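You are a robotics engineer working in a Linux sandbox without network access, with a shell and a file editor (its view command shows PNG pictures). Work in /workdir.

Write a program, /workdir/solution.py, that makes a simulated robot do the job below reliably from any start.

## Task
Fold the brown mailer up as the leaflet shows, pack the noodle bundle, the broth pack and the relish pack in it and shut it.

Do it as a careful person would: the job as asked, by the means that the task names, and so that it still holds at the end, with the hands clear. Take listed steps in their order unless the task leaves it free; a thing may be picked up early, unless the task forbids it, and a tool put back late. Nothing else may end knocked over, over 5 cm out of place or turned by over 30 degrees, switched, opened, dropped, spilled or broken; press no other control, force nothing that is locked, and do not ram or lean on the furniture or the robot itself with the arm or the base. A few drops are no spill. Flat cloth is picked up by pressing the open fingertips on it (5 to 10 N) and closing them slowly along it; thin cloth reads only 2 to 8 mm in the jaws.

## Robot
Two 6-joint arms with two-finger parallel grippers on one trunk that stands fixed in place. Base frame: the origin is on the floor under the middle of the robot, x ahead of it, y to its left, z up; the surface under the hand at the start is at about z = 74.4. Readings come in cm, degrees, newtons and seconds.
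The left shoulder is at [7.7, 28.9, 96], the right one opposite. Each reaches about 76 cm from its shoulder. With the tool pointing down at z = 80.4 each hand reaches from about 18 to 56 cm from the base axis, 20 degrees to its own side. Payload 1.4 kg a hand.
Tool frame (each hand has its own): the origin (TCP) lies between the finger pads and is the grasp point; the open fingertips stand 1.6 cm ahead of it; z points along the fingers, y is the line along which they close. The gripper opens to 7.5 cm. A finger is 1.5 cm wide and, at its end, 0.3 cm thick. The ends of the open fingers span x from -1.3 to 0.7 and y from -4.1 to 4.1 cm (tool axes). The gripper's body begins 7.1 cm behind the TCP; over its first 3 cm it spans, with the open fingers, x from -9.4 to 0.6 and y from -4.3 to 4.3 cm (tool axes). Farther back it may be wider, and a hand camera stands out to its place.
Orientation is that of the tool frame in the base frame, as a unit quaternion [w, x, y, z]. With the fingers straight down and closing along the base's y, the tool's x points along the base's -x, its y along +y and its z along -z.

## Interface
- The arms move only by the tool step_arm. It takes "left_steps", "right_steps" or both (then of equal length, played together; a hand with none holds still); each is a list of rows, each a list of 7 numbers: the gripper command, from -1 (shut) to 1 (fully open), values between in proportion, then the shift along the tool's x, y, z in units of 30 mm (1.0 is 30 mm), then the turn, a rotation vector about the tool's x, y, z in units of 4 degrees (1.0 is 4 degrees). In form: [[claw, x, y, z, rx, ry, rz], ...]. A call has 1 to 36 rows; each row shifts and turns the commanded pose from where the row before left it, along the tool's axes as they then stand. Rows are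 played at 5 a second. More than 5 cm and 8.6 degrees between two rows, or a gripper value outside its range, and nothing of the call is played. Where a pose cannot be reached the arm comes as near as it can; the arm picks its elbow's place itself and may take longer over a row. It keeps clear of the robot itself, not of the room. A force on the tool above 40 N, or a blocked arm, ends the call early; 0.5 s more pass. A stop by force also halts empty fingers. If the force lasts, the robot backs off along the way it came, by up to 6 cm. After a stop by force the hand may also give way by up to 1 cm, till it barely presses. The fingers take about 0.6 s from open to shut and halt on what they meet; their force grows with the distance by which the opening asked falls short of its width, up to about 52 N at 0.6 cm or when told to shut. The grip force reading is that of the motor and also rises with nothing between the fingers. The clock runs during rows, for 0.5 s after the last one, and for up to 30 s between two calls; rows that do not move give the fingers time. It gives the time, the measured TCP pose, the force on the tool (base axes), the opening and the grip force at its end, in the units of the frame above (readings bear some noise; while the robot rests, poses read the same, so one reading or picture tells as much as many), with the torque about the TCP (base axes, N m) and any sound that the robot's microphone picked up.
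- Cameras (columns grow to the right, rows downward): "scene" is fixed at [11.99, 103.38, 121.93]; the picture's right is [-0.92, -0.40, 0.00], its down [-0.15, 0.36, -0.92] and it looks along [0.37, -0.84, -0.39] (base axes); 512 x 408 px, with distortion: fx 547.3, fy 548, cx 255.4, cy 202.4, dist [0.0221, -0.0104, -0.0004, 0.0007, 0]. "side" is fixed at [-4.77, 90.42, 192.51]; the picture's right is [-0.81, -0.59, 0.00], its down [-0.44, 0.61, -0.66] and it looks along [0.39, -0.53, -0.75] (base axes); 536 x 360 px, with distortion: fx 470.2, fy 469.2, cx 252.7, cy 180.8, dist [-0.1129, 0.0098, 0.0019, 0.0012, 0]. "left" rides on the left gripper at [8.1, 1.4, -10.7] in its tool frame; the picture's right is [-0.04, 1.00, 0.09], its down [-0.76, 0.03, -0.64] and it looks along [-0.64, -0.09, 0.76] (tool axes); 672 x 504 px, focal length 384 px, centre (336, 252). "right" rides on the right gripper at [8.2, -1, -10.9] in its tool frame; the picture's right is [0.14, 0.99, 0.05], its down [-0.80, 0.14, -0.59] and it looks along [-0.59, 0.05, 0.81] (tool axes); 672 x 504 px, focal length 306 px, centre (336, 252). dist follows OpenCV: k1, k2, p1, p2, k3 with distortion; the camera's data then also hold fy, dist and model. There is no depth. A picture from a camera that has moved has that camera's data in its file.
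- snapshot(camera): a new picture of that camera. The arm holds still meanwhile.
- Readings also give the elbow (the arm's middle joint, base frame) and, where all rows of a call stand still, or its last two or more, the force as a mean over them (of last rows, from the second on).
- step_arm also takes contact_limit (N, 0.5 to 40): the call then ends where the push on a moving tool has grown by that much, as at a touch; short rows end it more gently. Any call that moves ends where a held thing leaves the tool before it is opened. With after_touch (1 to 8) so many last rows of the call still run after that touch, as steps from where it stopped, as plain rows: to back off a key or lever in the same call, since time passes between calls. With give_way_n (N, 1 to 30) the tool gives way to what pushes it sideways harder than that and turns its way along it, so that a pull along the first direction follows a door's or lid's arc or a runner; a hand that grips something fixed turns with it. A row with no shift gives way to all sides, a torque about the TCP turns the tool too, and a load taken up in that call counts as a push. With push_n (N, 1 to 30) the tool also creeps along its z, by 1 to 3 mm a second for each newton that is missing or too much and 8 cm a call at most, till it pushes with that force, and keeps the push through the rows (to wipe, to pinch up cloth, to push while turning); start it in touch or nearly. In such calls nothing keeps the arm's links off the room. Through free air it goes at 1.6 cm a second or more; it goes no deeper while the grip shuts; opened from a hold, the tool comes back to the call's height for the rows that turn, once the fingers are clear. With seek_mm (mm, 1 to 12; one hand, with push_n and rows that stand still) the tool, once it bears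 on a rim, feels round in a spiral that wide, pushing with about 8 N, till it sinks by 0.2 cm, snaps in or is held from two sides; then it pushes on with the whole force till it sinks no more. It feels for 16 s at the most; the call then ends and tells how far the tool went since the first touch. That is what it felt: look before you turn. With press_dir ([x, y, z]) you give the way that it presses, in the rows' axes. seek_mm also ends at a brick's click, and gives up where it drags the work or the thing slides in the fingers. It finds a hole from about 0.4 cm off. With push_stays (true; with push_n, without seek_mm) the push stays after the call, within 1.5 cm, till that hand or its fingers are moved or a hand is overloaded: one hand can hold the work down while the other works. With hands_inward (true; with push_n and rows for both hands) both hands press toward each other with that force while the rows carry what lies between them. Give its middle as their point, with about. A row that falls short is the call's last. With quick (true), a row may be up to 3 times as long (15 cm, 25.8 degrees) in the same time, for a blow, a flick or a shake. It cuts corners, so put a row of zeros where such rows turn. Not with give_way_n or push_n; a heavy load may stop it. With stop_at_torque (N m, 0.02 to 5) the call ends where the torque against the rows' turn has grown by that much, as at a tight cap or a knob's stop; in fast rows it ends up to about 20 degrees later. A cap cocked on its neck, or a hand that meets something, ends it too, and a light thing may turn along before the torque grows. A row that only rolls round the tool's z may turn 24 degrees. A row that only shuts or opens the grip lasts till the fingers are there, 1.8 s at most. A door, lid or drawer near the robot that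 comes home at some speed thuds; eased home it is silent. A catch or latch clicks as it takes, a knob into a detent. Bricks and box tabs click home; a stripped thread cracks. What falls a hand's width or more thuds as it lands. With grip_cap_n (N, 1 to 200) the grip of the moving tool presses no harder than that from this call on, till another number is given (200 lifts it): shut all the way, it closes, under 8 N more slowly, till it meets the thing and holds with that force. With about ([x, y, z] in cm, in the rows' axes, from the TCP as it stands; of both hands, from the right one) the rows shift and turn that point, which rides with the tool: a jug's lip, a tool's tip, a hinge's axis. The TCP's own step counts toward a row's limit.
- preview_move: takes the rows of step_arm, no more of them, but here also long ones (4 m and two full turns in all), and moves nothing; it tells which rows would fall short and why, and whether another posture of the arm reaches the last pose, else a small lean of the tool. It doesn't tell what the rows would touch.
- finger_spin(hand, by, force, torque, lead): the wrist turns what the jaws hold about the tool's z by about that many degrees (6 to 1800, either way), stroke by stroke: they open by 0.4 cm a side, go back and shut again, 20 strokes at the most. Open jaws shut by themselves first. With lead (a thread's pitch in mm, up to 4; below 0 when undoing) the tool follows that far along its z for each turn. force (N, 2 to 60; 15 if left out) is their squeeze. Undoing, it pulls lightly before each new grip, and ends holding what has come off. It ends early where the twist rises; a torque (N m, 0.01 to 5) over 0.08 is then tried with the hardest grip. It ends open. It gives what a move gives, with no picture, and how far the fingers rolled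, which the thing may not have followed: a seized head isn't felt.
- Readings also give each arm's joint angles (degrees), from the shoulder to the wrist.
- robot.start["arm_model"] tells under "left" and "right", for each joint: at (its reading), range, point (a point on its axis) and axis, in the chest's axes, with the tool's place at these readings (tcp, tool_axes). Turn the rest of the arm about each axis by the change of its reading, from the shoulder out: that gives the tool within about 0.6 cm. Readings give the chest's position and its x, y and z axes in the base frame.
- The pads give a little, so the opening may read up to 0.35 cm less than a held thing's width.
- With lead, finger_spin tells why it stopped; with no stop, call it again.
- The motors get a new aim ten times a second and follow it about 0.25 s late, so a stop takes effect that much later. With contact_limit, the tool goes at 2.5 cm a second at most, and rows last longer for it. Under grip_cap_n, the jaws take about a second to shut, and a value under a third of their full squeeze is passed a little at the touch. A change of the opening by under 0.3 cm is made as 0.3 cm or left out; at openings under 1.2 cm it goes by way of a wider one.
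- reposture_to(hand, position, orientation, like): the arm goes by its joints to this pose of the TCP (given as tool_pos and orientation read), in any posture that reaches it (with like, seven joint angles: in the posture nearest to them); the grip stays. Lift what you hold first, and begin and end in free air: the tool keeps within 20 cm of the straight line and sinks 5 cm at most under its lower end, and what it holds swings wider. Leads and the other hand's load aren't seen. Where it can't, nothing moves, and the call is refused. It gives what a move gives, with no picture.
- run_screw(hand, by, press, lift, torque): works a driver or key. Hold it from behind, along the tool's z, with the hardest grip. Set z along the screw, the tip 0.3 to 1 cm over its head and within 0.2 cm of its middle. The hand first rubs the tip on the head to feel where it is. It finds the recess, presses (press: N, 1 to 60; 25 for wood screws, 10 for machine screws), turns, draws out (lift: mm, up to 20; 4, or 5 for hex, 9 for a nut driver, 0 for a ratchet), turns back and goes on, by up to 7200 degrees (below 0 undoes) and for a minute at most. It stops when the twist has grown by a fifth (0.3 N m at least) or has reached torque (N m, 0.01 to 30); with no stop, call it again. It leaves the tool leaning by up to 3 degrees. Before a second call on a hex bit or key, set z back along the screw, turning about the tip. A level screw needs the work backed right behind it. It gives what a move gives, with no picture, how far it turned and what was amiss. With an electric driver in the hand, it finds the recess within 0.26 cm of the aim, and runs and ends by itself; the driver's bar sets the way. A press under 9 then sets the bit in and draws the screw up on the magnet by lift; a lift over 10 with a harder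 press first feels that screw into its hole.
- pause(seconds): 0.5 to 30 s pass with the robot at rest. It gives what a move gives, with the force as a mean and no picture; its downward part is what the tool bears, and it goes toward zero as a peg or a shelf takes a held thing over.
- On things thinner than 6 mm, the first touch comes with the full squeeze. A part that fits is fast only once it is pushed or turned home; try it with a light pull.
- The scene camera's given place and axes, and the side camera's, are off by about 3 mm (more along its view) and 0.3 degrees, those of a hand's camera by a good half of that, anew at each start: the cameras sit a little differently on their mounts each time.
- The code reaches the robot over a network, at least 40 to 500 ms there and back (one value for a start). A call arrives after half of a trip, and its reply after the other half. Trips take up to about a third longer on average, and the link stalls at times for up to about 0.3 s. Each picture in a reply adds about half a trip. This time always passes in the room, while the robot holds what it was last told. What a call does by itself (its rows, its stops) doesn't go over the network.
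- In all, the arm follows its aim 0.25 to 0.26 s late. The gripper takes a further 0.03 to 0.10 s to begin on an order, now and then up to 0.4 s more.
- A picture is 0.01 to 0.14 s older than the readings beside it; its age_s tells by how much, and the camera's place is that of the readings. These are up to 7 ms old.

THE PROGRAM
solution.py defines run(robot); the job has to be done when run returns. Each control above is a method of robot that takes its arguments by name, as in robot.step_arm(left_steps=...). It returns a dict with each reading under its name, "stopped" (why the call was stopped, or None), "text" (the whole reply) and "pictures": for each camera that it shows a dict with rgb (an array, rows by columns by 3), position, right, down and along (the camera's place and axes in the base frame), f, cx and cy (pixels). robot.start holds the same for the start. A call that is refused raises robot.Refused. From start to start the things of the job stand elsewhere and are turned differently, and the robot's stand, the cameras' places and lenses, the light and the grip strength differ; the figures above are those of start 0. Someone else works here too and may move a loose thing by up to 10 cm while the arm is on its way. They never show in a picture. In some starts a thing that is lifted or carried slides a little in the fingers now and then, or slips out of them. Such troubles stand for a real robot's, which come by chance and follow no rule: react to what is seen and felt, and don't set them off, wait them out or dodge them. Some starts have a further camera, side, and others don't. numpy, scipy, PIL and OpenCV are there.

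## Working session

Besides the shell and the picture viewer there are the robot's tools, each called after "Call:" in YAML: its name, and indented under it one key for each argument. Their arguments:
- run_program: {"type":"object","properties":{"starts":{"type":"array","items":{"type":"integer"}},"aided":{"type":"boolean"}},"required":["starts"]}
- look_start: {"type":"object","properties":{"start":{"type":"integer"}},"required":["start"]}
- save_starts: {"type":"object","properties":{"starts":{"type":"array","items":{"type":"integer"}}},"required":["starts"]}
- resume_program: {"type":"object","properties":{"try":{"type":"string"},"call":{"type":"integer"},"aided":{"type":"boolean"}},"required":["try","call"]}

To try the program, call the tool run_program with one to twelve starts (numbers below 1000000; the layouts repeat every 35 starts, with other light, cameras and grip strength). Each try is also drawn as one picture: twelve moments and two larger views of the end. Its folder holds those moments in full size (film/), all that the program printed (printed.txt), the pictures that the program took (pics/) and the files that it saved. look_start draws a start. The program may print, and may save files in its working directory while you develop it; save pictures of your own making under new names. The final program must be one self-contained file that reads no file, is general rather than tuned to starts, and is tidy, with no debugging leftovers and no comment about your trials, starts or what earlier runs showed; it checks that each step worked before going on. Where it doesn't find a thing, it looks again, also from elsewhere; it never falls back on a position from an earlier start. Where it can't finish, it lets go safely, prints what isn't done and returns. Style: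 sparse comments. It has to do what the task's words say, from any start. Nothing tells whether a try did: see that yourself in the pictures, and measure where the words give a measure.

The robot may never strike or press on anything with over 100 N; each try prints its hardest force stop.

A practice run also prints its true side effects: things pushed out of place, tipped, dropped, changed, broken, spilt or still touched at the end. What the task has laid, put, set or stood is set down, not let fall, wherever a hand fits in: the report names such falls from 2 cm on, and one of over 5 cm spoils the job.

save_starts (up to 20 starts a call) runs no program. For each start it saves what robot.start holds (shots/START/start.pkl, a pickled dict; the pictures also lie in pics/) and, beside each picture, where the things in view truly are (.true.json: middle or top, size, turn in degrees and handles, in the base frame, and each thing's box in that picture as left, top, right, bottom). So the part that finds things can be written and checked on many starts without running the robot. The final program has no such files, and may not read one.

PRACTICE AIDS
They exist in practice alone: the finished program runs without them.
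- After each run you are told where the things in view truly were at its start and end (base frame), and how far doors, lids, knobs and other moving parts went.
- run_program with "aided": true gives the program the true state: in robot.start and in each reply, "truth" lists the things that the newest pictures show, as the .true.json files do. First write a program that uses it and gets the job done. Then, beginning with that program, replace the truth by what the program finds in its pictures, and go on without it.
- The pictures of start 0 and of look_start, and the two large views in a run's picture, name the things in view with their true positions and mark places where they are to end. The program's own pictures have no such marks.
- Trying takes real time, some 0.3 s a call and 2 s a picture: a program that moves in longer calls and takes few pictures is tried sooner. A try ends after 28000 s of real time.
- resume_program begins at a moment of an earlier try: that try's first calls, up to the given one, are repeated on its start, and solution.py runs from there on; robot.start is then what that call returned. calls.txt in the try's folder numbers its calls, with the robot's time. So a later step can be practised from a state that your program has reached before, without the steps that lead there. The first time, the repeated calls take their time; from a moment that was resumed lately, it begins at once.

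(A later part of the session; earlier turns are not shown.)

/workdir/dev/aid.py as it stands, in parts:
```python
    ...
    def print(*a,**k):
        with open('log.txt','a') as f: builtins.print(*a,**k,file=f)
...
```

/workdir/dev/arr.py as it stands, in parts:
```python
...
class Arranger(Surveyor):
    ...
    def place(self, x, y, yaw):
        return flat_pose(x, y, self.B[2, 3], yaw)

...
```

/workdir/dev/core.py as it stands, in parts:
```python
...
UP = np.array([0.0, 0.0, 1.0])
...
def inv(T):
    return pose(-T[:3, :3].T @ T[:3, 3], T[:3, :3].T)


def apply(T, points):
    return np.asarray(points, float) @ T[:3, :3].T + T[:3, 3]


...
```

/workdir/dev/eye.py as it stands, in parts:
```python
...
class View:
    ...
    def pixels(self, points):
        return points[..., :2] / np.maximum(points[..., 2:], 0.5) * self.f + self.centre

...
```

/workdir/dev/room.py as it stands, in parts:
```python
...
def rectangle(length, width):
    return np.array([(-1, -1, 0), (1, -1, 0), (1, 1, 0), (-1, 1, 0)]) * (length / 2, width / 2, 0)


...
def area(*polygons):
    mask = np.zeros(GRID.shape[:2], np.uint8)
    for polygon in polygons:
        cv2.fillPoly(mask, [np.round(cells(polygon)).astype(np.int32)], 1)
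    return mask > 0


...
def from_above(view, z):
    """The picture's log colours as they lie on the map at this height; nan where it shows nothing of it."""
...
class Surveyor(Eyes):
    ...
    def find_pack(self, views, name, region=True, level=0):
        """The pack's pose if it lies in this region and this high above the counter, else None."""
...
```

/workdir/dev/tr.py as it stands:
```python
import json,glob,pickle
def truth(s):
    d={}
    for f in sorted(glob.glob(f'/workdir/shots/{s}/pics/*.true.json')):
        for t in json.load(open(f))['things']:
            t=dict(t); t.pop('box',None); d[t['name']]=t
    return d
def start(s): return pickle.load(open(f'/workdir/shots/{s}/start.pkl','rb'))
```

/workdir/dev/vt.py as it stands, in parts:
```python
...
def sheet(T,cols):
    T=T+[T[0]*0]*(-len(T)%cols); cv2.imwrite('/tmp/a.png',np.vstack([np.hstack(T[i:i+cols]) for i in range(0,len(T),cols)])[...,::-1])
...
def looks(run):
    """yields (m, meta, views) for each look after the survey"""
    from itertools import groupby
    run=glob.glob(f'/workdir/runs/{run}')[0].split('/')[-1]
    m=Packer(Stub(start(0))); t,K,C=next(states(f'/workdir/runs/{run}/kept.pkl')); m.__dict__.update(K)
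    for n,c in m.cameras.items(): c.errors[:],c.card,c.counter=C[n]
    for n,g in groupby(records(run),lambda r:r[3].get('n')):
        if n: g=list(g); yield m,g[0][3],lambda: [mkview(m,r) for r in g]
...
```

```bash
cd /workdir/dev && cat > ie.py <<'EOF'
from vt import *
T=[]
for run in sys.argv[1:]:
  tr=[l for l in open(f'/workdir/runs/{run}/log.txt') if l.startswith('*in')]; size=[v['size'] for k,v in truth(int(run.split('start')[1])%35).items() if k.startswith('noodle')]
  for m,M,V in looks(run):
    if M['tag']=='inside' and M['pack']=='noodle':
        m.B=M['B']; v=V(); s=''
        for up in 0,.6:
            P=m.find_pack(v,M['pack'],area(apply(m.B, rectangle(19,11))),M['level']+up); s+=f" {(inv(m.B)@P)[:2,3].round(1)} {m.last[0]:.2f}"
        print(run,s,tr.pop(0).strip(),size)
        top=np.nan_to_num(np.exp(from_above(v[0],m.B[2,3]+1.9)))
        im=v[0].rgb.clip(0,255).astype('u1')
        for pts,c in (apply(m.B,rectangle(19.2,11.5)+.3*UP),(0,255,0)),(apply(m.B,rectangle(19.2,11.5)+6.5*UP),(0,255,255)),(apply(P,rectangle(13,4.3)+UP),(255,0,0)): cv2.polylines(im,[v[0].pixels(apply(inv(v[0].place()),pts)).astype(int)],True,c)
        T.append(cv2.resize(im,(448,336)))
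sheet(T,3)
EOF
./py ie.py 060_start{19,24,26,9}
```

```text
060_start19  [0.2 0. ] 0.80 [-0.3 -0.1] 0.67 *in n[-0.5  0.1  1.1]0/0 [[12.8, 4.1, 1.6]]
060_start24  [-1.5  0. ] 0.53 [-1.9 -0.1] 0.55 *in n[-1.7  0.   1.1]0/0 [[12.1, 3.9, 1.7]]
060_start24  [-0.3  0.3] 0.68 [-0.7  0.1] 0.62 *in n[-0.3  0.3  1.1]-1/0 [[12.1, 3.9, 1.7]]
060_start26  [-0.3  0.1] 0.63 [-0.7  0. ] 0.66 *in n[-0.5  0.2  1. ]0/0 [[12.4, 4.0, 1.5]]
060_start9  [ 0.9 -0.3] 0.72 [ 0.5 -0.4] 0.83 *in n[-0.2  0.1  1.1]0/0 [[13.7, 4.4, 1.5]]
060_start9  [-0.2  0. ] 0.72 [-0.6  0. ] 0.80 *in n[-1.3  0.6  1.1]1/0 [[13.7, 4.4, 1.5]]
```

View /tmp/a.png

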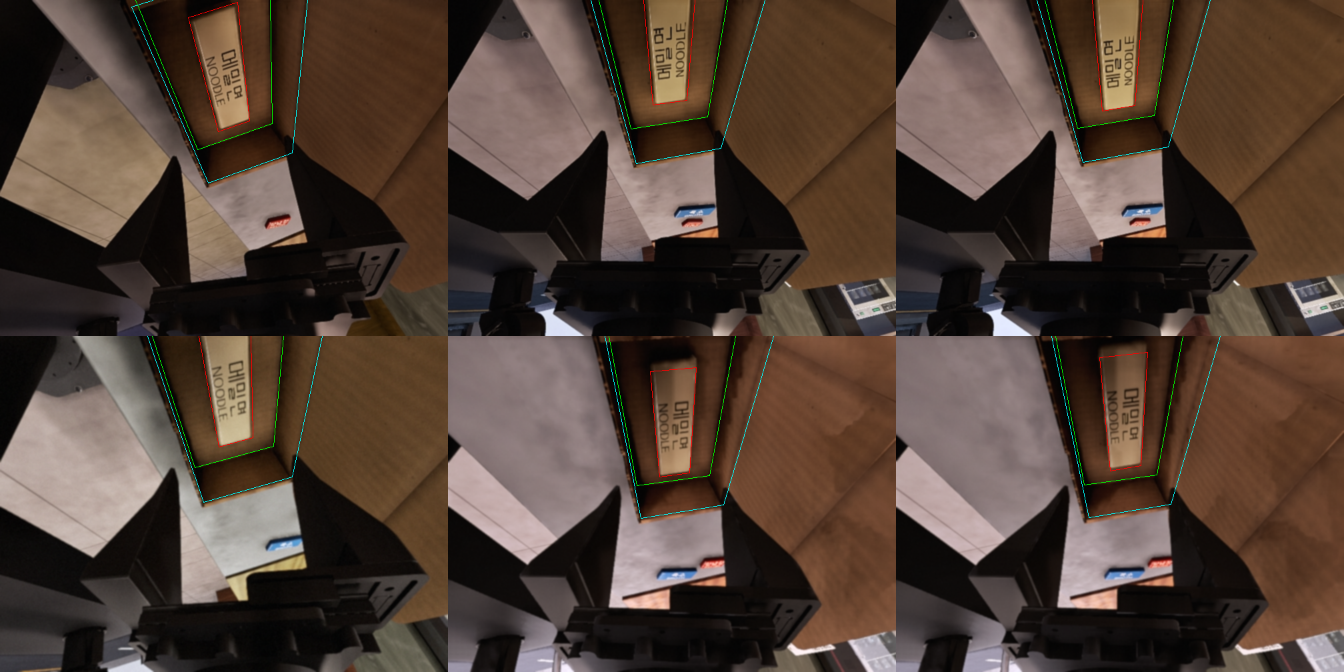

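```bash
cd /workdir/dev; wc -l core.py boxm.py eye.py room.py arr.py fold.py lid.py t3.py aid.py; cat core.py
```

```text
  341 core.py
   50 boxm.py
  270 eye.py
  181 room.py
  225 arr.py
  372 fold.py
  225 lid.py
   63 t3.py
   81 aid.py
 1808 total
import re
from contextlib import suppress
from itertools import islice, product

import cv2
import numpy as np
from scipy.optimize import least_squares
from scipy.spatial.transform import Rotation as Rot

UP = np.array([0.0, 0.0, 1.0])


class Failed(Exception):
    pass


def require(condition, trouble):
    if not condition:
        raise Failed(trouble)


# ---------------------------------------------------------------- geometry

def unit(v):
    v = np.asarray(v, float)
    return v / np.linalg.norm(v)


def sin(deg):
    return np.sin(np.radians(deg))


def cos(deg):
    return np.cos(np.radians(deg))


def wrap(deg):
    return (deg + 180) % 360 - 180


def pose(p=(0, 0, 0), R=None):
    T = np.eye(4)
    T[:3, 3] = p
    if R is not None:
        T[:3, :3] = R
    return T


def turn(rotvec, about=(0, 0, 0)):
    R = cv2.Rodrigues(np.radians(np.asarray(rotvec, float)))[0]
    return pose(about - R @ about, R)


def rotvec(R):
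    return Rot.from_matrix(R[:3, :3]).as_rotvec(degrees=True)


def inv(T):
    return pose(-T[:3, :3].T @ T[:3, 3], T[:3, :3].T)


def apply(T, points):
    return np.asarray(points, float) @ T[:3, :3].T + T[:3, 3]


def heading(T):
    return np.degrees(np.arctan2(T[1, 0], T[0, 0]))


def flat_pose(x, y, z, yaw):
    return pose((x, y, z)) @ turn(yaw * UP)


def tool(p, z, x):
    z = unit(z)
    x = unit(x - z * (z @ x))
    return pose(p, np.c_[x, np.cross(z, x), z])


def hand(p, facing, pitch=0, roll=0):
    """Fingers down with the camera towards `facing`; then their tips swing that way by pitch, to its left by roll."""
    return pose(p) @ turn(facing * UP) @ turn([roll, 0, 0]) @ turn([0, -pitch, 0]) @ turn([180, 0, 0])


def blend(A, B, t):
    T = A @ turn(t * rotvec(inv(A) @ B))
    T[:3, 3] = (1 - t) * A[:3, 3] + t * B[:3, 3]
    return T


def gap(A, B):
    return np.linalg.norm(A[:3, 3] - B[:3, 3]), np.linalg.norm(rotvec(inv(A) @ B))


# ---------------------------------------------------------------- arms

TIP = pose((0, 0, 1.6))
LIMITS = np.array([[-148, 173], [-88, 118], [16, 175], [-88, 88], [2, 178], [-118, 118]], float)
UPPER_ARM, FOREARM, ELBOW_BEND, WRIST = 26.4, 25.22, 13.76, 7.4
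STIFFNESS = np.array([7500, 7500, 7500, 1000, 1000, 1000], float)  # N cm per radian
WRIST_TO_TIP, CAMERA = np.array([4.39, 0.0, 18.23]), np.array([9.0, 0.0, -13.8])
HAND_BALLS = np.array([(-4.4, 0, -18, 4.5), (-4.4, 0, -9, 3.8), (*CAMERA, 2.3), (0, -4, -2.8, 1.2), (0, 4, -2.8, 1.2),
                       *product((-8.3, -0.5), (-4.85, 4.85), [-7.4], [1.8])])
PLATFORM = np.array([(-8, -44.5, 80.5), (16, 44.5, 86.5)])


class Arm:
    """Kinematics of one arm. All poses are those of the point between the fingertips."""

    def __init__(self, name, side):
        self.name, self.side = name, side
        self.root = np.array([6.0, 30.0 * side, 96.0])
        self.errors = np.zeros(14)  # joint zeros, the mount's place, the camera's place, the mount's tilt

    @property
    def mount(self):
        return pose(self.errors[6:9]) @ turn([*self.errors[12:], 0], self.root)

    def chain(self, q):
        """The tip's pose, and points along the links."""
        a = -self.side * q[0]
        out, across = np.array([cos(a), sin(a), 0]), np.array([-sin(a), cos(a), 0])
        u, f, d, x0 = (sin(t) * out + cos(t) * UP for t in
                       (q[1], q[1] + q[2] - ELBOW_BEND, sum(q[1:4]), sum(q[1:4]) + 90))
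        b, r = self.side * (q[4] - 90), -self.side * q[5]
        z, y0 = cos(b) * d + sin(b) * across, cos(b) * across - sin(b) * d
        R = np.array([cos(r) * x0 + sin(r) * y0, cos(r) * y0 - sin(r) * x0, z]).T
        elbow = self.root + 2 * out + UPPER_ARM * u
        wrist = elbow + FOREARM * f + WRIST * d
        crook = elbow + 6 * (sin(q[1] + q[2]) * UP - cos(q[1] + q[2]) * out)
        return pose(wrist + R @ WRIST_TO_TIP, R), [self.root, elbow, crook, wrist - WRIST * d, wrist - 6 * x0, wrist, wrist + 7 * z]

    def forward(self, q):
        return self.chain(q)[0]

    def inverse(self, T):
        x, z = T[:3, 0], T[:3, 2]
        w = apply(T, -WRIST_TO_TIP) - self.root
        a = np.arctan2(w[1], w[0])
        out, across = np.array([np.cos(a), np.sin(a), 0]), np.array([-np.sin(a), np.cos(a), 0])
        pitch = np.arctan2(z @ out, z[2]) % (2 * np.pi)
        u, v = w @ out - WRIST * np.sin(pitch) - 2, w[2] - WRIST * np.cos(pitch)
        c = (u * u + v * v - UPPER_ARM ** 2 - FOREARM ** 2) / (2 * UPPER_ARM * FOREARM)
        bend = np.arccos(max(c, -1)) if c < 1 else 1 - c
        q2 = np.arctan2(u, v) - np.arctan2(FOREARM * np.sin(bend), UPPER_ARM + FOREARM * np.cos(bend))
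        q3 = bend + np.radians(ELBOW_BEND)
        q5 = np.pi / 2 + self.side * np.arcsin(np.clip(z @ across, -1, 1))
        x0 = np.cos(pitch) * out - np.sin(pitch) * UP
        q6 = self.side * np.arctan2(x0 @ T[:3, 1], x0 @ x)
        return np.degrees([-self.side * a, q2, q3, pitch - q2 - q3, q5, q6])

    def true_pose(self, q):
        return self.mount @ self.forward(q + self.errors[:6])

    def joints_for(self, T):
        return self.inverse(inv(self.mount) @ T) - self.errors[:6]

    def parts(self):
        """(corners, thickness) of convex pieces that enclose the arm."""
        T, links = self.now, apply(self.mount, self.chain(self.q + self.errors[:6])[1])
        finger = np.array([(-0.5, 0, 0), (0.5, 0, 0), (0.5, 0.4, 0), (-5, 0, -4.4), (-5, 1.5, -4.4), (0.6, 0, -7), (0.6, 2, -7)])
        slide = np.array(list(product((-9.3, 0.6), (0, 1.9), (-5, -7.2))))
        hand_ = [(part + (0, self.width / 2, 0)) * (1, s, 1) for part in (finger, slide) for s in (1, -1)]
        hand_.append(list(product((-9.4, 0.6), (-4.5, 4.5), (-8.2, -10))))
        return ([(np.linspace(a, b, 6), 3.2) for a, b in zip(links, links[1:])] + [(apply(T, p), 0.4) for p in hand_]
                + [(apply(T, np.linspace((0, 0, -13.5), CAMERA, 4)), 1.8)])

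    def joint_margin(self, T):
        q = self.joints_for(T)
        return min((q - LIMITS[:, 0]).min(), (LIMITS[:, 1] - q).min())

    def margin(self, T):
        """Degrees left to the joints' stops, or sixths of a cm to the platform and the shoulder."""
        if (margin := self.joint_margin(T)) < 0 or T[0, 3] > 42:
            return margin
        balls = np.array([apply(P, HAND_BALLS[:, :3]) for P in (T, self.forward(self.joints_for(T)))])
        clear = np.minimum(np.linalg.norm(balls - balls.clip(*PLATFORM), axis=2),
                           np.linalg.norm(balls - balls.clip(self.root - 9 * UP, self.root), axis=2) - 6)
        return min(margin, 6 * (clear - HAND_BALLS[:, 3]).min())

    def jacobian(self, q, at=(0, 0, 0)):
        tip = apply(self.forward(q), at)
        return np.array([apply(self.forward(q + 0.1 * e), at) - tip for e in np.eye(6)]).T / np.radians(0.1)

    def loaded(self, T, force, at=(0, 0, 0)):
        """The pose to command so that, at T, the soft joints push with this force at this point of the tool."""
        q = self.joints_for(T)
        return self.true_pose(q + np.degrees(self.jacobian(q + self.errors[:6], at).T @ force / STIFFNESS))

    def push(self, lead=None):
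        """The force with which the tip pushes when the command leads the joints by this much."""
        lead = self.q_aim - self.q if lead is None else lead
        weight = np.sqrt(STIFFNESS)
        return np.linalg.lstsq(self.jacobian(self.q).T / weight[:, None], np.radians(lead) * weight, rcond=None)[0]

    def row(self, q0, q1, opening):
        D = TIP @ inv(self.forward(q0)) @ self.forward(q1) @ inv(TIP)
        return [float(v) for v in (opening / 3.75 - 1, *D[:3, 3] / 3, *rotvec(D) / 4)]

    def read(self, reply):
        w, x, y, z = reply[self.name + "_orientation"]
        self.reading = pose(reply[self.name + "_tool_pos"], Rot.from_quat([x, y, z, w]).as_matrix()) @ TIP
        self.q = self.inverse(self.reading)
        self.force = np.array(reply[self.name + "_ft_force"], float)
        self.width = reply[self.name + "_grip_width"]

    @property
    def now(self):
        return self.true_pose(self.q)

    @property
    def aim(self):
        return self.true_pose(self.q_aim)


class Motion:
    def __init__(self, robot):
        self.robot = robot
        self.left, self.right = self.arms = Arm("left", 1), Arm("right", -1)
        self.heard = ""
        self.take(robot.start)
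        for arm in self.arms:
            arm.q_aim, arm.opening, arm.synced = arm.q, min(arm.width, 7.5), True

    def take(self, reply):
        self.reply = reply
        self.heard += " ".join(re.findall(r"heard:.*", reply["text"]))
        for arm in self.arms:
            arm.read(reply)

    def rows(self, tracks):
        """Yields, for each arm, a row and the joint angles that it leads to."""
        aims = {arm: arm.q_aim for arm in tracks}
        for i in range(max(map(len, tracks.values()))):
            goals = {arm: track[min(i, len(track) - 1)] for arm, track in tracks.items()}
            size = max(np.divide(gap(arm.forward(aims[arm]), arm.forward(q)), (4, 8)).max() for arm, (q, _) in goals.items())
            for left in range(int(size) + 1, 0, -1):
                before, aims = aims, {arm: q + (goals[arm][0] - q) / left for arm, q in aims.items()}
                yield {arm: (arm.row(before[arm], q, goals[arm][1]), q) for arm, q in aims.items()}

    def play(self, tracks, **options):
        """Plays, for each arm, a list of (joint angles, opening). Tells whether it was played to its end."""
        rows = self.rows(tracks)
        while call := list(islice(rows, 36)):
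            self.take(self.robot.step_arm(**{arm.name + "_steps": [row[arm][0] for row in call] for arm in tracks}, **options))
            text = self.reply["text"]
            end = re.search(r"row (\d+)", text)
            for arm, (row, q) in call[int(end[1]) - 1 if end else -1].items():
                arm.q_aim, arm.opening = arm.q if "now the measured one" in text else q, 3.75 * (row[0] + 1)
                arm.synced &= not end and not self.reply["stopped"]
            if "left the tool" in text:
                return False
            if "now the measured one" in text:
                raise Failed("a hand met too much resistance")
            if end and any(np.greater(gap(arm.aim, arm.true_pose(call[-1][arm][1])), (1.5, 10)).any() for arm in tracks):
                raise Failed("a move fell short")
        return True

    def allowed(self, arm, *poses):
        """Whether the arm can go through these poses without meeting the robot."""
        stops = [arm.q_aim, *map(arm.joints_for, poses)]
        rows = [arm.row(q, q + (b - a) / 6, 7.5) for a, b in zip(stops, stops[1:]) for q in np.linspace(a, b, 6, endpoint=False)]
        return "short" not in self.robot.preview_move(**{arm.name + "_steps": rows})["text"]

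    def resync(self, arm):
        """Sets the commanded pose anew; the hand has to be in free air."""
        T = arm.reading @ inv(TIP)
        x, y, z, w = Rot.from_matrix(T[:3, :3]).as_quat()
        arm.q_aim, arm.synced = arm.q, True
        self.take(self.robot.reposture_to(hand=arm.name, position=T[:3, 3].tolist(), orientation=[w, x, y, z]))

    def line(self, arm, poses, speed=2.0, opening=None):
        opening = arm.opening if opening is None else opening
        track, A = [], arm.aim
        for B in poses:
            d, a = gap(A, B)
            n = int(max(d / speed, a / min(7, 4 * speed)) - 1e-6) + 1
            for i in range(1, n + 1):
                T = blend(A, B, i / n)
                if arm.joint_margin(T) < 0:
                    raise Failed(f"the {arm.name} hand cannot reach {T[:3, 3].round(1)} {arm.joints_for(T).round()}")
                track.append((arm.joints_for(T), opening))
            A = B
        return track

    def sweep(self, arm, T, opening=None):
        opening = arm.opening if opening is None else opening
        if arm.joint_margin(T) < 0:
            raise Failed(f"the {arm.name} hand cannot reach {T[:3, 3].round(1)} {arm.joints_for(T).round()}")
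        if not arm.synced:
            self.resync(arm)
        q0, q1 = arm.q_aim, arm.joints_for(T)
        probes = [arm.forward(q) for q in np.linspace(q0, q1, 9)]
        n = int(8 * max(max(d / 3.5, a / 7.5) for d, a in map(gap, probes, probes[1:]))) + 1
        return [(q, opening) for q in np.linspace(q0, q1, n + 1)[1:]]

    def move(self, arm, *poses, speed=2.0, opening=None):
        return self.play({arm: self.line(arm, poses, speed, opening)})

    def swing(self, arm, T, opening=None):
        return self.play({arm: self.sweep(arm, T, opening)})

    def stages(self, arm, posture, *stages, **options):
        """Plays the (joint angles, opening) that posture gives while its arguments glide from stage to stage."""
        for part in zip(stages, stages[1:]):
            self.play({arm: [posture(*p) for p in np.linspace(*part, 9)[1:]]}, **options)
            note(self, 'stage', arm)

    def wait(self, seconds):
        self.take(self.robot.pause(seconds=seconds))

    def grip(self, arm, opening, force=200):
        self.play({arm: [(arm.q_aim, opening)]}, grip_cap_n=force)

    def release(self, arm, opening):
        self.move(arm, arm.now)
        self.grip(arm, opening)
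        arm.synced = False

    def follow(self, arm, path, first, last, most=10, stride=1.5, force=0.0):
        """Leads the tip along path(first..last) against a load, pushing as hard as that takes."""
        ts = np.linspace(first, last + 0.2 * (last - first), 121)
        points = np.array([path(t)[:3, 3] for t in ts])
        way = np.r_[0, np.linalg.norm(np.diff(points, axis=0), axis=1).cumsum()]
        ahead = np.gradient(points, way, axis=0)
        i, stalls = 0, 0
        while way[100] - way[i] > 0.15 and stalls < 2:
            j = min(100, np.searchsorted(way, way[i] + stride))
            self.move(arm, arm.loaded(path(ts[j]), force * ahead[j]), speed=1)
            before, i = i, min(119, np.linalg.norm(points - arm.now[:3, 3], axis=1).argmin())
            give = ((ahead[j] @ arm.jacobian(arm.q)) ** 2 / STIFFNESS).sum()
            stalls += force >= most and i <= before + 1
            force = np.clip(force + 0.8 * (way[j] - way[i]) / give, 0, most)

    def settle(self, arm, T, tolerance=0.12, tries=3):
        """Shifts the command till the tip rests at T in spite of the joints' friction."""
        for _ in range(tries):
            miss = (T - arm.now)[:3, 3]
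            if np.abs(miss).max() < tolerance:
                break
            self.move(arm, pose(0.8 * miss.clip(-1, 1)) @ arm.aim)
```

```bash
cd /workdir/dev; cat fold.py
```

```text
# ---------------------------------------------------------------- folding
# Poses are written for the left hand in the mailer's frame; the right hand takes their mirror images.

FLEX = 45.0  # N per cm by which the links bend, unseen by the motors
GRIP_X, GRIP_PITCH = -6.3, -22
SIDE_Y, SIDE_PITCH = -1.8, -27


def overfold(rest):
    """How far a crease has to be bent to spring back to this angle."""
    return 11 + rest / 0.63


def moment(length, angle):
    """What it takes, in N cm, to bend a crease of this length on to this angle."""
    return 1.35 * length * np.radians(min(angle, 7 + 0.38 * angle))


def around(hinge, angle, r, off):
    """(outward, up) of a point r along a panel folded by angle, and off its outer face."""
    return hinge + r * cos(angle) + off * sin(angle), CARD / 2 + r * sin(angle) - off * cos(angle)


def side_folds(arm, *angles):
    return {f"{arm.name} {name}": angle for name, angle in zip(("outer", "top", "inner"), angles)}


class Folder(Arranger):
    front_hand = None

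    def spot(self, arm, p, facing, pitch=0, roll=0, finger=0, force=None, frame=np.eye(4)):
        """The pose that puts the tip (or the finger that far from it) at p, pushing with force."""
        T = frame @ hand(p, facing, pitch, roll) @ pose([0, -finger, 0])
        T = self.B @ np.diag([arm.side, 1, 1, 1]) @ T @ np.diag([1, arm.side, 1, 1])
        if force is None:
            return T
        force = self.B[:3, :3] @ np.multiply(force, [arm.side, 1, 1])
        return arm.loaded(pose(force / FLEX) @ T, force, (0, finger * arm.side, 0))

    def where(self, arm, finger=0):
        return apply(inv(self.B) @ arm.now, (0, finger * arm.side, 0)) * [arm.side, 1, 1]

    def confirm(self):
        require(not self.moved(), "the mailer keeps moving")

    def astray(self, place, *tolerances):
        return np.greater(gap(self.B, self.place(*place)), tolerances).any()

    def hold(self, arm, x, y, *stance, force=20):
        self.swing(arm, self.spot(arm, [x, y, 9], *stance[:2]), 0)
        self.move(arm, self.spot(arm, [x, y, 3], *stance[:2]), self.spot(arm, [x, y, 0.8], *stance))
        self.move(arm, self.spot(arm, [x, y, 0.5], *stance, force=-force * UP), speed=1)

    def pinch_up(self, arm, edge, facing, pitch, inner, lift, squeeze=10):
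        """Catches a flat flap's edge with one finger while the other bears down behind its crease, and rocks it up."""
        inward = inner * np.array([sin(facing), -cos(facing), 0])
        level, tilt = 0.5 * abs(sin(pitch)), 2.3
        for attempt in range(5):
            p = np.r_[edge, level] - 0.25 * inward

            def above(z):
                return self.spot(arm, p + z * UP, facing, pitch, inner * -tilt, -3.75 * inner)

            self.swing(arm, above(3.5), 7.5)
            self.confirm()
            self.move(arm, above(0.6))
            self.settle(arm, above(0.6), 0.08, 4)
            self.move(arm, above(-0.2))
            self.move(arm, self.spot(arm, p + 6.15 * (inward + sin(tilt) * UP), facing, pitch, inner * -tilt, 2.4 * inner,
                                     3 * inward - 28 * UP), speed=0.8)
            self.grip(arm, 0, squeeze)
            note(self, 'squeeze', arm)
            if arm.width > 5.3:
                break
            tilt += 1
            self.rise(arm, 2)
            self.grip(arm, 7.5)
            self.look()
        else:
            raise Failed("no flap's edge could be caught")
        width = arm.width
        pivot = p + 7.35 * inward + CARD * UP

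        def rocked(angle, opening, force):
            T = self.spot(arm, pivot, facing, pitch, inner * angle, inner * opening / 2, force * (0.1 * inward - UP))
            return arm.joints_for(T)

        self.play({arm: [(rocked(angle, width, np.interp(angle, [28, 45], [26, 19])), 0) for angle in np.linspace(-1, lift, 14)]})
        self.wait(1)
        note(self, 'rocked', arm)
        self.play({arm: [(q, 0) for q in np.linspace(arm.q_aim, rocked(lift, 7.4, 0), 3)] + [(rocked(lift, 7.4, 0), 7.4)] * 2})
        self.move(arm, pose(0.7 * UP) @ arm.now, above(5))
        self.look({"front": 0.6 * lift})

    def on_front(self, arm, wall=90, base=0, force=None):
        """The hand on the front wall, when that and the base stand at these angles to the counter."""
        y, z = around(-HALF_Y, base, 2 * HALF_Y, 0)
        return self.spot(arm, [GRIP_X, 0, 0.6], 180, GRIP_PITCH, force=force, frame=pose([0, -y, z]) @ turn([90 - wall, 0, 0]))

    def grab_front(self, arm):
        def closing(opening, z=0.0, force=None):
            p = np.array([GRIP_X, -5.5, 0.5 + z]) + (1 - opening / 7.5) * np.array([0, -0.25, 0.8])
            return self.spot(arm, p, 180, pitch, 0, opening / 2, force)

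        for pitch in range(GRIP_PITCH, -5, 4):
            if arm.margin(closing(7.5)) > 16:
                break
        self.swing(arm, closing(7.5, 5), 7.5)
        self.confirm()
        self.move(arm, closing(7.5, 0.3))
        self.play({arm: [(arm.joints_for(closing(w, 0, -min(10, 2.5 * w) * UP)), w) for w in np.linspace(7.5, 0, 16)]}, grip_cap_n=200)
        self.move(arm, arm.now)
        self.look({"front": 86})
        self.grip(arm, 1.8)
        self.move(arm, pose(UP) @ arm.now, pose(0.7 * UP) @ self.on_front(arm), self.on_front(arm, force=-5 * UP), speed=0.7)

    def take_front(self, arm):
        if self.front_hand is arm:
            return
        self.leave_front()
        if self.folds["front"] < 75:
            self.grab_front(arm)
        else:
            self.hop(arm, pose(8 * UP) @ self.on_front(arm), 3)
            self.confirm()
            self.move(arm, self.on_front(arm))
        self.grip(arm, 0)
        self.move(arm, self.on_front(arm, force=-8 * UP), speed=0.8)
        self.look({"front": 89})
        note(self, 'front taken', arm)
        require(0.08 < arm.width < 0.6, "the front wall is not in the jaws")
        self.front_hand = arm

    def leave_front(self):
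        if arm := self.front_hand:
            self.front_hand = None
            self.release(arm, 2.5)
            self.move(arm, pose(7.5 * UP) @ self.on_front(arm))
            self.aside(arm)

    def aside(self, arm):
        self.swing(arm, self.spot(arm, [-19, -8, 14], 180, -30))

    def steady(self, arm):
        """Takes the front wall and keeps the mailer on its place."""
        self.take_front(arm)
        if self.astray(BENCH, 3, 6):
            self.tow(arm, self.place(*BENCH))
            self.move(arm, self.on_front(arm, force=-8 * UP), speed=0.8)

    def tow(self, arm, goal):
        """Draws the mailer, held by its front wall, over the counter."""
        self.move(arm, self.on_front(arm))
        self.B = goal
        self.move(arm, self.on_front(arm), speed=1)
        self.settle(arm, self.on_front(arm), 0.3, 2)
        self.look()

    def front_wall(self, arm):
        self.arrange()
        for lift, squeeze in [(28, 10)] + [(48, 7)] * 4:
            self.pinch_up(arm, (-4, -12.25), 180, -10, 1, lift, squeeze)
            if self.folds["front"] > 23:
                return self.take_front(arm)
        raise Failed("the front wall does not come up")

    def back_wall(self, arm, over=143):
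        """Turns the base up and over the back wall, which stays on the counter."""
        holder = self.other(arm)

        def arc(a, ahead=0.0, down=0.0):
            return self.on_front(arm, max(a - 10, 90 - a / 4), a, np.array([0, ahead, -down]))

        def lifting(a):
            force = (moment(20, a) + 18) / (2 * HALF_Y)
            return arc(a, force * sin(a), np.interp(a, [80, 108], [0, 6]) - force * cos(a))

        self.take_front(arm)
        self.tow(arm, self.place(*RAISING))
        self.hold(holder, -7, 11.2, 180, -24, 17, force=22)
        self.move(arm, *map(lifting, np.linspace(5, 80, 15)))
        note(self, 'up', arm, holder)
        self.move(arm, *map(lifting, np.linspace(84, 108, 8)))
        note(self, 'up', arm, holder)
        self.move(holder, holder.now, self.spot(holder, [-11, 14.5, 2], 188, -15), self.spot(holder, [-20, 14, 6], 215, -15),
                  self.spot(holder, [-24, 10, 14], 230, -25))
        note(self, 'left', arm)
        self.play({holder: self.sweep(holder, hand([32, 30 * holder.side, 90], 180)),
                   arm: self.line(arm, [arc(a, np.interp(a, [108, 125], [3, 0]), 8) for a in np.linspace(108, 120, 10)])})
        note(self, 'beyond', arm)
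        self.B = self.place(*TURNING)
        self.move(arm, arc(125, 0, 7), speed=1)
        note(self, 'turned', arm)
        for a in np.linspace(125, over, 4)[1:]:
            self.move(arm, arc(a, 0, 6), speed=0.5)
            note(self, 'to %.0f' % a, arm)
        self.wait(8)
        note(self, 'over', arm)
        self.move(arm, *map(arc, np.linspace(over, 85, 12)))
        note(self, 'back', arm)
        self.B = self.place(*LOWERING)
        self.move(arm, *map(arc, np.linspace(60, 5, 12)), arc(0, 0, 5), speed=1.2)
        self.look({"back": 67})
        require(self.folds["back"] > 50, "the back wall does not stay up")

    def crease_front(self, arm, over=152):
        """Bends the front wall so far in that it springs back to upright."""
        holder = self.other(arm)

        def arc(a, up=0):
            y, z = around(HALF_Y, a, 5.2, 0.5)
            return self.spot(arm, [-5.5, -y, z + up], 180, GRIP_PITCH, np.interp(a, [50, 110], [-18, 0]))

        self.take_front(arm)
        self.tow(arm, self.place(*BENCH))
        self.hold(holder, -4.5, 2.5, 180, -40, 0)
        self.front_hand = None
        self.release(arm, 3)
        self.move(arm, self.on_front(arm, 75), self.spot(arm, [GRIP_X, -9, 7.5], 180, GRIP_PITCH, -20))
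        self.move(arm, self.spot(arm, [-5.5, -12.5, 6], 180, GRIP_PITCH, -18), arc(40), opening=0)
        note(self, 'behind', arm)
        self.follow(arm, arc, 40, over, most=12, stride=2.5, force=1)
        self.wait(6)
        note(self, 'over', arm, holder)
        self.move(arm, *map(arc, np.linspace(over, 70, 10)), arc(70, 4), speed=1)
        self.rise(holder, 8)
        self.aside(arm)
        self.look({"front": 88, "left front ear": -14, "right front ear": -14})
        require(self.folds["front"] > 78, "the front wall does not stay upright")

    def ear(self, arm, name, over=155):
        self.steady(self.other(arm))
        end = 1 if name == "back" else -1
        wall = panel_frames(np.eye(4), self.folds)[name]

        def arc(a, out=0, up=0):
            x, z = around(EAR_X, a, np.interp(a, [0, 60], [4.7, 4.2]), 0.55)
            height = np.interp(a, [10, 70], [3.3, 1.3]) if end > 0 else 2
            pitch = np.interp(a, [30, 90], [-54, -40]) if end > 0 else -40
            roll = np.interp(a, [0, 45], [min(0, 63 - self.folds["back"]), -24]) if end > 0 else np.interp(a, [30, 140], [-10, 20])
            return self.spot(arm, apply(wall, [-x - out, end * (HALF_Y + height), z]) + up * UP, 180, pitch, roll)

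        first = min(0, self.folds[f"{arm.name} {name} ear"]) - 14
        self.hop(arm, arc(first, 4), 0)
        self.move(arm, arc(first))
        note(self, 'behind', arm)
        self.follow(arm, arc, first, 80, most=5)
        note(self, 'half', arm)
        self.follow(arm, arc, 80, over, most=6, force=1.5)
        self.wait(2)
        note(self, 'over', arm)
        self.move(arm, *map(arc, np.linspace(over, 60, 6)), arc(60, 5, 2))
        self.look({f"{arm.name} {name} ear": 88})
        require(self.folds[f"{arm.name} {name} ear"] > 60, "an ear does not stay in")

    def by_wing(self, arm, x, y=0.0, finger=0.0, force=None, s=4.7, back=90):
        """The hand across the lid's side edge, x from the middle and s from the lid's crease."""
        lid = panel_frames(np.eye(4), {"back": 90, "lid": self.folds["lid"]})["lid"]
        return self.spot(arm, apply(lid, [-x, LID_Y + s, y]), 180, np.interp(x, [9, 14], [-68, -58]), 0, finger, force,
                         turn([back - 90, 0, 0], [0, HALF_Y, CARD / 2]))

    def take_lid(self, arm):
        """Grips the lid across its flat wing and holds it upright, and the back wall with it."""
        back = self.folds["back"]
        self.swing(arm, self.by_wing(arm, 21, 5, s=7.5), 4)
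        self.move(arm, self.by_wing(arm, 17, s=7.5, back=back))
        self.confirm()
        self.move(arm, self.by_wing(arm, 7.4, s=7.5, back=back))
        self.grip(arm, 0)
        note(self, 'lid held', arm)
        self.move(arm, *[self.by_wing(arm, 7.4, force=(0, (back - a) / 11, -6), s=7.5, back=a) for a in np.linspace(back, 90, 4)], speed=1)
        self.look({"back": 90, "lid": 0})
        require(0.08 < arm.width < 0.6, "the lid is not in the jaws")

    def straddle(self, arm, outer, roll):
        """One finger outside the side wall, the other on its inner half, which is rolled over this far."""
        def heading_(a):
            return np.array([-cos(a), 0, sin(a)])

        top = np.array([-HALF_X, SIDE_Y, CARD / 2]) + HEIGHT * heading_(outer)
        low = top - 3.3 * heading_(outer) + CARD / 2 * heading_(outer - 90)
        high = top + 0.68 * heading_(outer + roll / 2) + 3.3 * heading_(outer + roll) + CARD / 2 * heading_(outer + roll - 90)
        span = high - low
        opening = min(7.5, np.linalg.norm(span) * np.interp(outer, [20, 55], [0, 1]))
        lean = min(np.interp(outer, [45, 80], [58, 68]), np.degrees(np.arctan2(span[2], span[0])))
        force = np.interp(roll, [60, 120], [2, 0]) * heading_(outer + roll + 90) - np.interp(roll, [60, 120], [0, 2]) * UP
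        high[2] = max(high[2], 1.2)
        return arm.joints_for(self.spot(arm, high, 270, SIDE_PITCH, lean, -opening / 2, force)), opening

    def roll(self, arm, *stages):
        for part in zip(stages, stages[1:]):
            self.play({arm: [self.straddle(arm, *p) for p in np.linspace(*part, 9)[1:]]}, grip_cap_n=20)
            note(self, 'roll', arm)

    def prong(self, arm, x, z):
        return self.spot(arm, [x, SIDE_Y, z], 270, SIDE_PITCH, 58)

    def raise_side(self, arm):
        """The other hand tips the mailer up, so that the fingers get under the flap."""
        holder = self.other(arm)
        self.steady(holder)
        self.hop(arm, self.prong(arm, -26, 4), 0)
        self.move(holder, self.B @ turn([-15, 0, 0], [0, HALF_Y, 0]) @ inv(self.B) @ self.on_front(holder))
        self.move(arm, self.prong(arm, -25.3, 0.6))
        self.settle(arm, self.prong(arm, -25.3, 0.6), 0.2)
        self.move(arm, self.prong(arm, -22, 0.6), speed=1)
        note(self, 'under', arm)
        self.move(holder, self.on_front(holder), self.on_front(holder, force=-6 * UP), speed=0.7)
        self.move(arm, arm.true_pose(self.straddle(arm, 5, 40)[0]), speed=1)
        self.roll(arm, (5, 40), (45, 35), (90, 55), (20, 20))
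        self.move(arm, self.prong(arm, -25, 7))
        self.look(side_folds(arm, 45, 15, 2))
        require(self.folds[arm.name + " outer"] > 30, "a side wall does not come up")

    def lock_side(self, arm):
        """Closes the double wall low down, then draws its tabs down into their slots."""
        def closing(x, z, lean, down):
            opening = x / cos(lean)
            T = self.spot(arm, [x - HALF_X - CARD / 2, SIDE_Y, z], 270, SIDE_PITCH, lean, -opening / 2, -down * UP)
            return arm.joints_for(T), opening

        def at(x, z, lean, down=0):
            return self.spot(arm, [x, SIDE_Y, z], 270, SIDE_PITCH, lean, force=-down * UP)

        self.swing(arm, self.prong(arm, -25, 7), 0)
        self.move(arm, arm.true_pose(self.straddle(arm, 20, 20)[0]))
        self.roll(arm, (20, 20), (50, 35), (90, 55), (90, 115))
        stages = (3.7, 5.6, 32, 2), (3.7, 3.4, 12, 3), (2.9, 1.9, 3, 2)
        self.play({arm: [closing(*p) for part in zip(stages, stages[1:]) for p in np.linspace(*part, 9)[1:]]}, grip_cap_n=25)
        note(self, 'closing', arm)
        self.heard = ""
        for _ in range(3):
            self.release(arm, 3.2)
            self.move(arm, at(-9.2, 1.5, 6))
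            self.grip(arm, 0)
            note(self, 'shut', arm)
            for lean in (14, -8, 10, -14, 6):
                if arm.width > 1.2:
                    self.move(arm, at(-9.8, 1.5, lean), speed=0.6)
                    note(self, 'rocked', arm)
            self.grip(arm, 0, 6)
            self.move(arm, at(-9.8, 1, 0, 10))
            note(self, 'down', arm)
            if "click" in self.heard:
                break
        else:
            raise Failed("a side wall's tabs did not click home")
        self.look({"back": 89, **side_folds(arm, 90, 81, 98)})
        self.release(arm, 3.5)
        self.move(arm, at(-EAR_X, 2.5, 0), at(-EAR_X, 8.5, 0))

    def first_side(self, arm):
        """The back wall has to be held upright till its first ear is caught."""
        holder = self.other(arm)
        self.take_front(holder)
        self.tow(holder, self.place(*PROPPING))
        self.leave_front()
        self.look({"back": self.folds["back"]})
        self.take_lid(holder)
        self.lock_side(arm)
        self.release(holder, 3)
        self.move(holder, self.by_wing(holder, 9, s=7.5), self.by_wing(holder, 17, s=7.5), self.by_wing(holder, 26, 5, s=7.5))
        self.look()

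    def second_side(self, arm):
        self.steady(self.other(arm))
        self.lock_side(arm)
        self.park(arm)
        self.tow(self.other(arm), self.place(*PACKING))
        self.leave_front()
```

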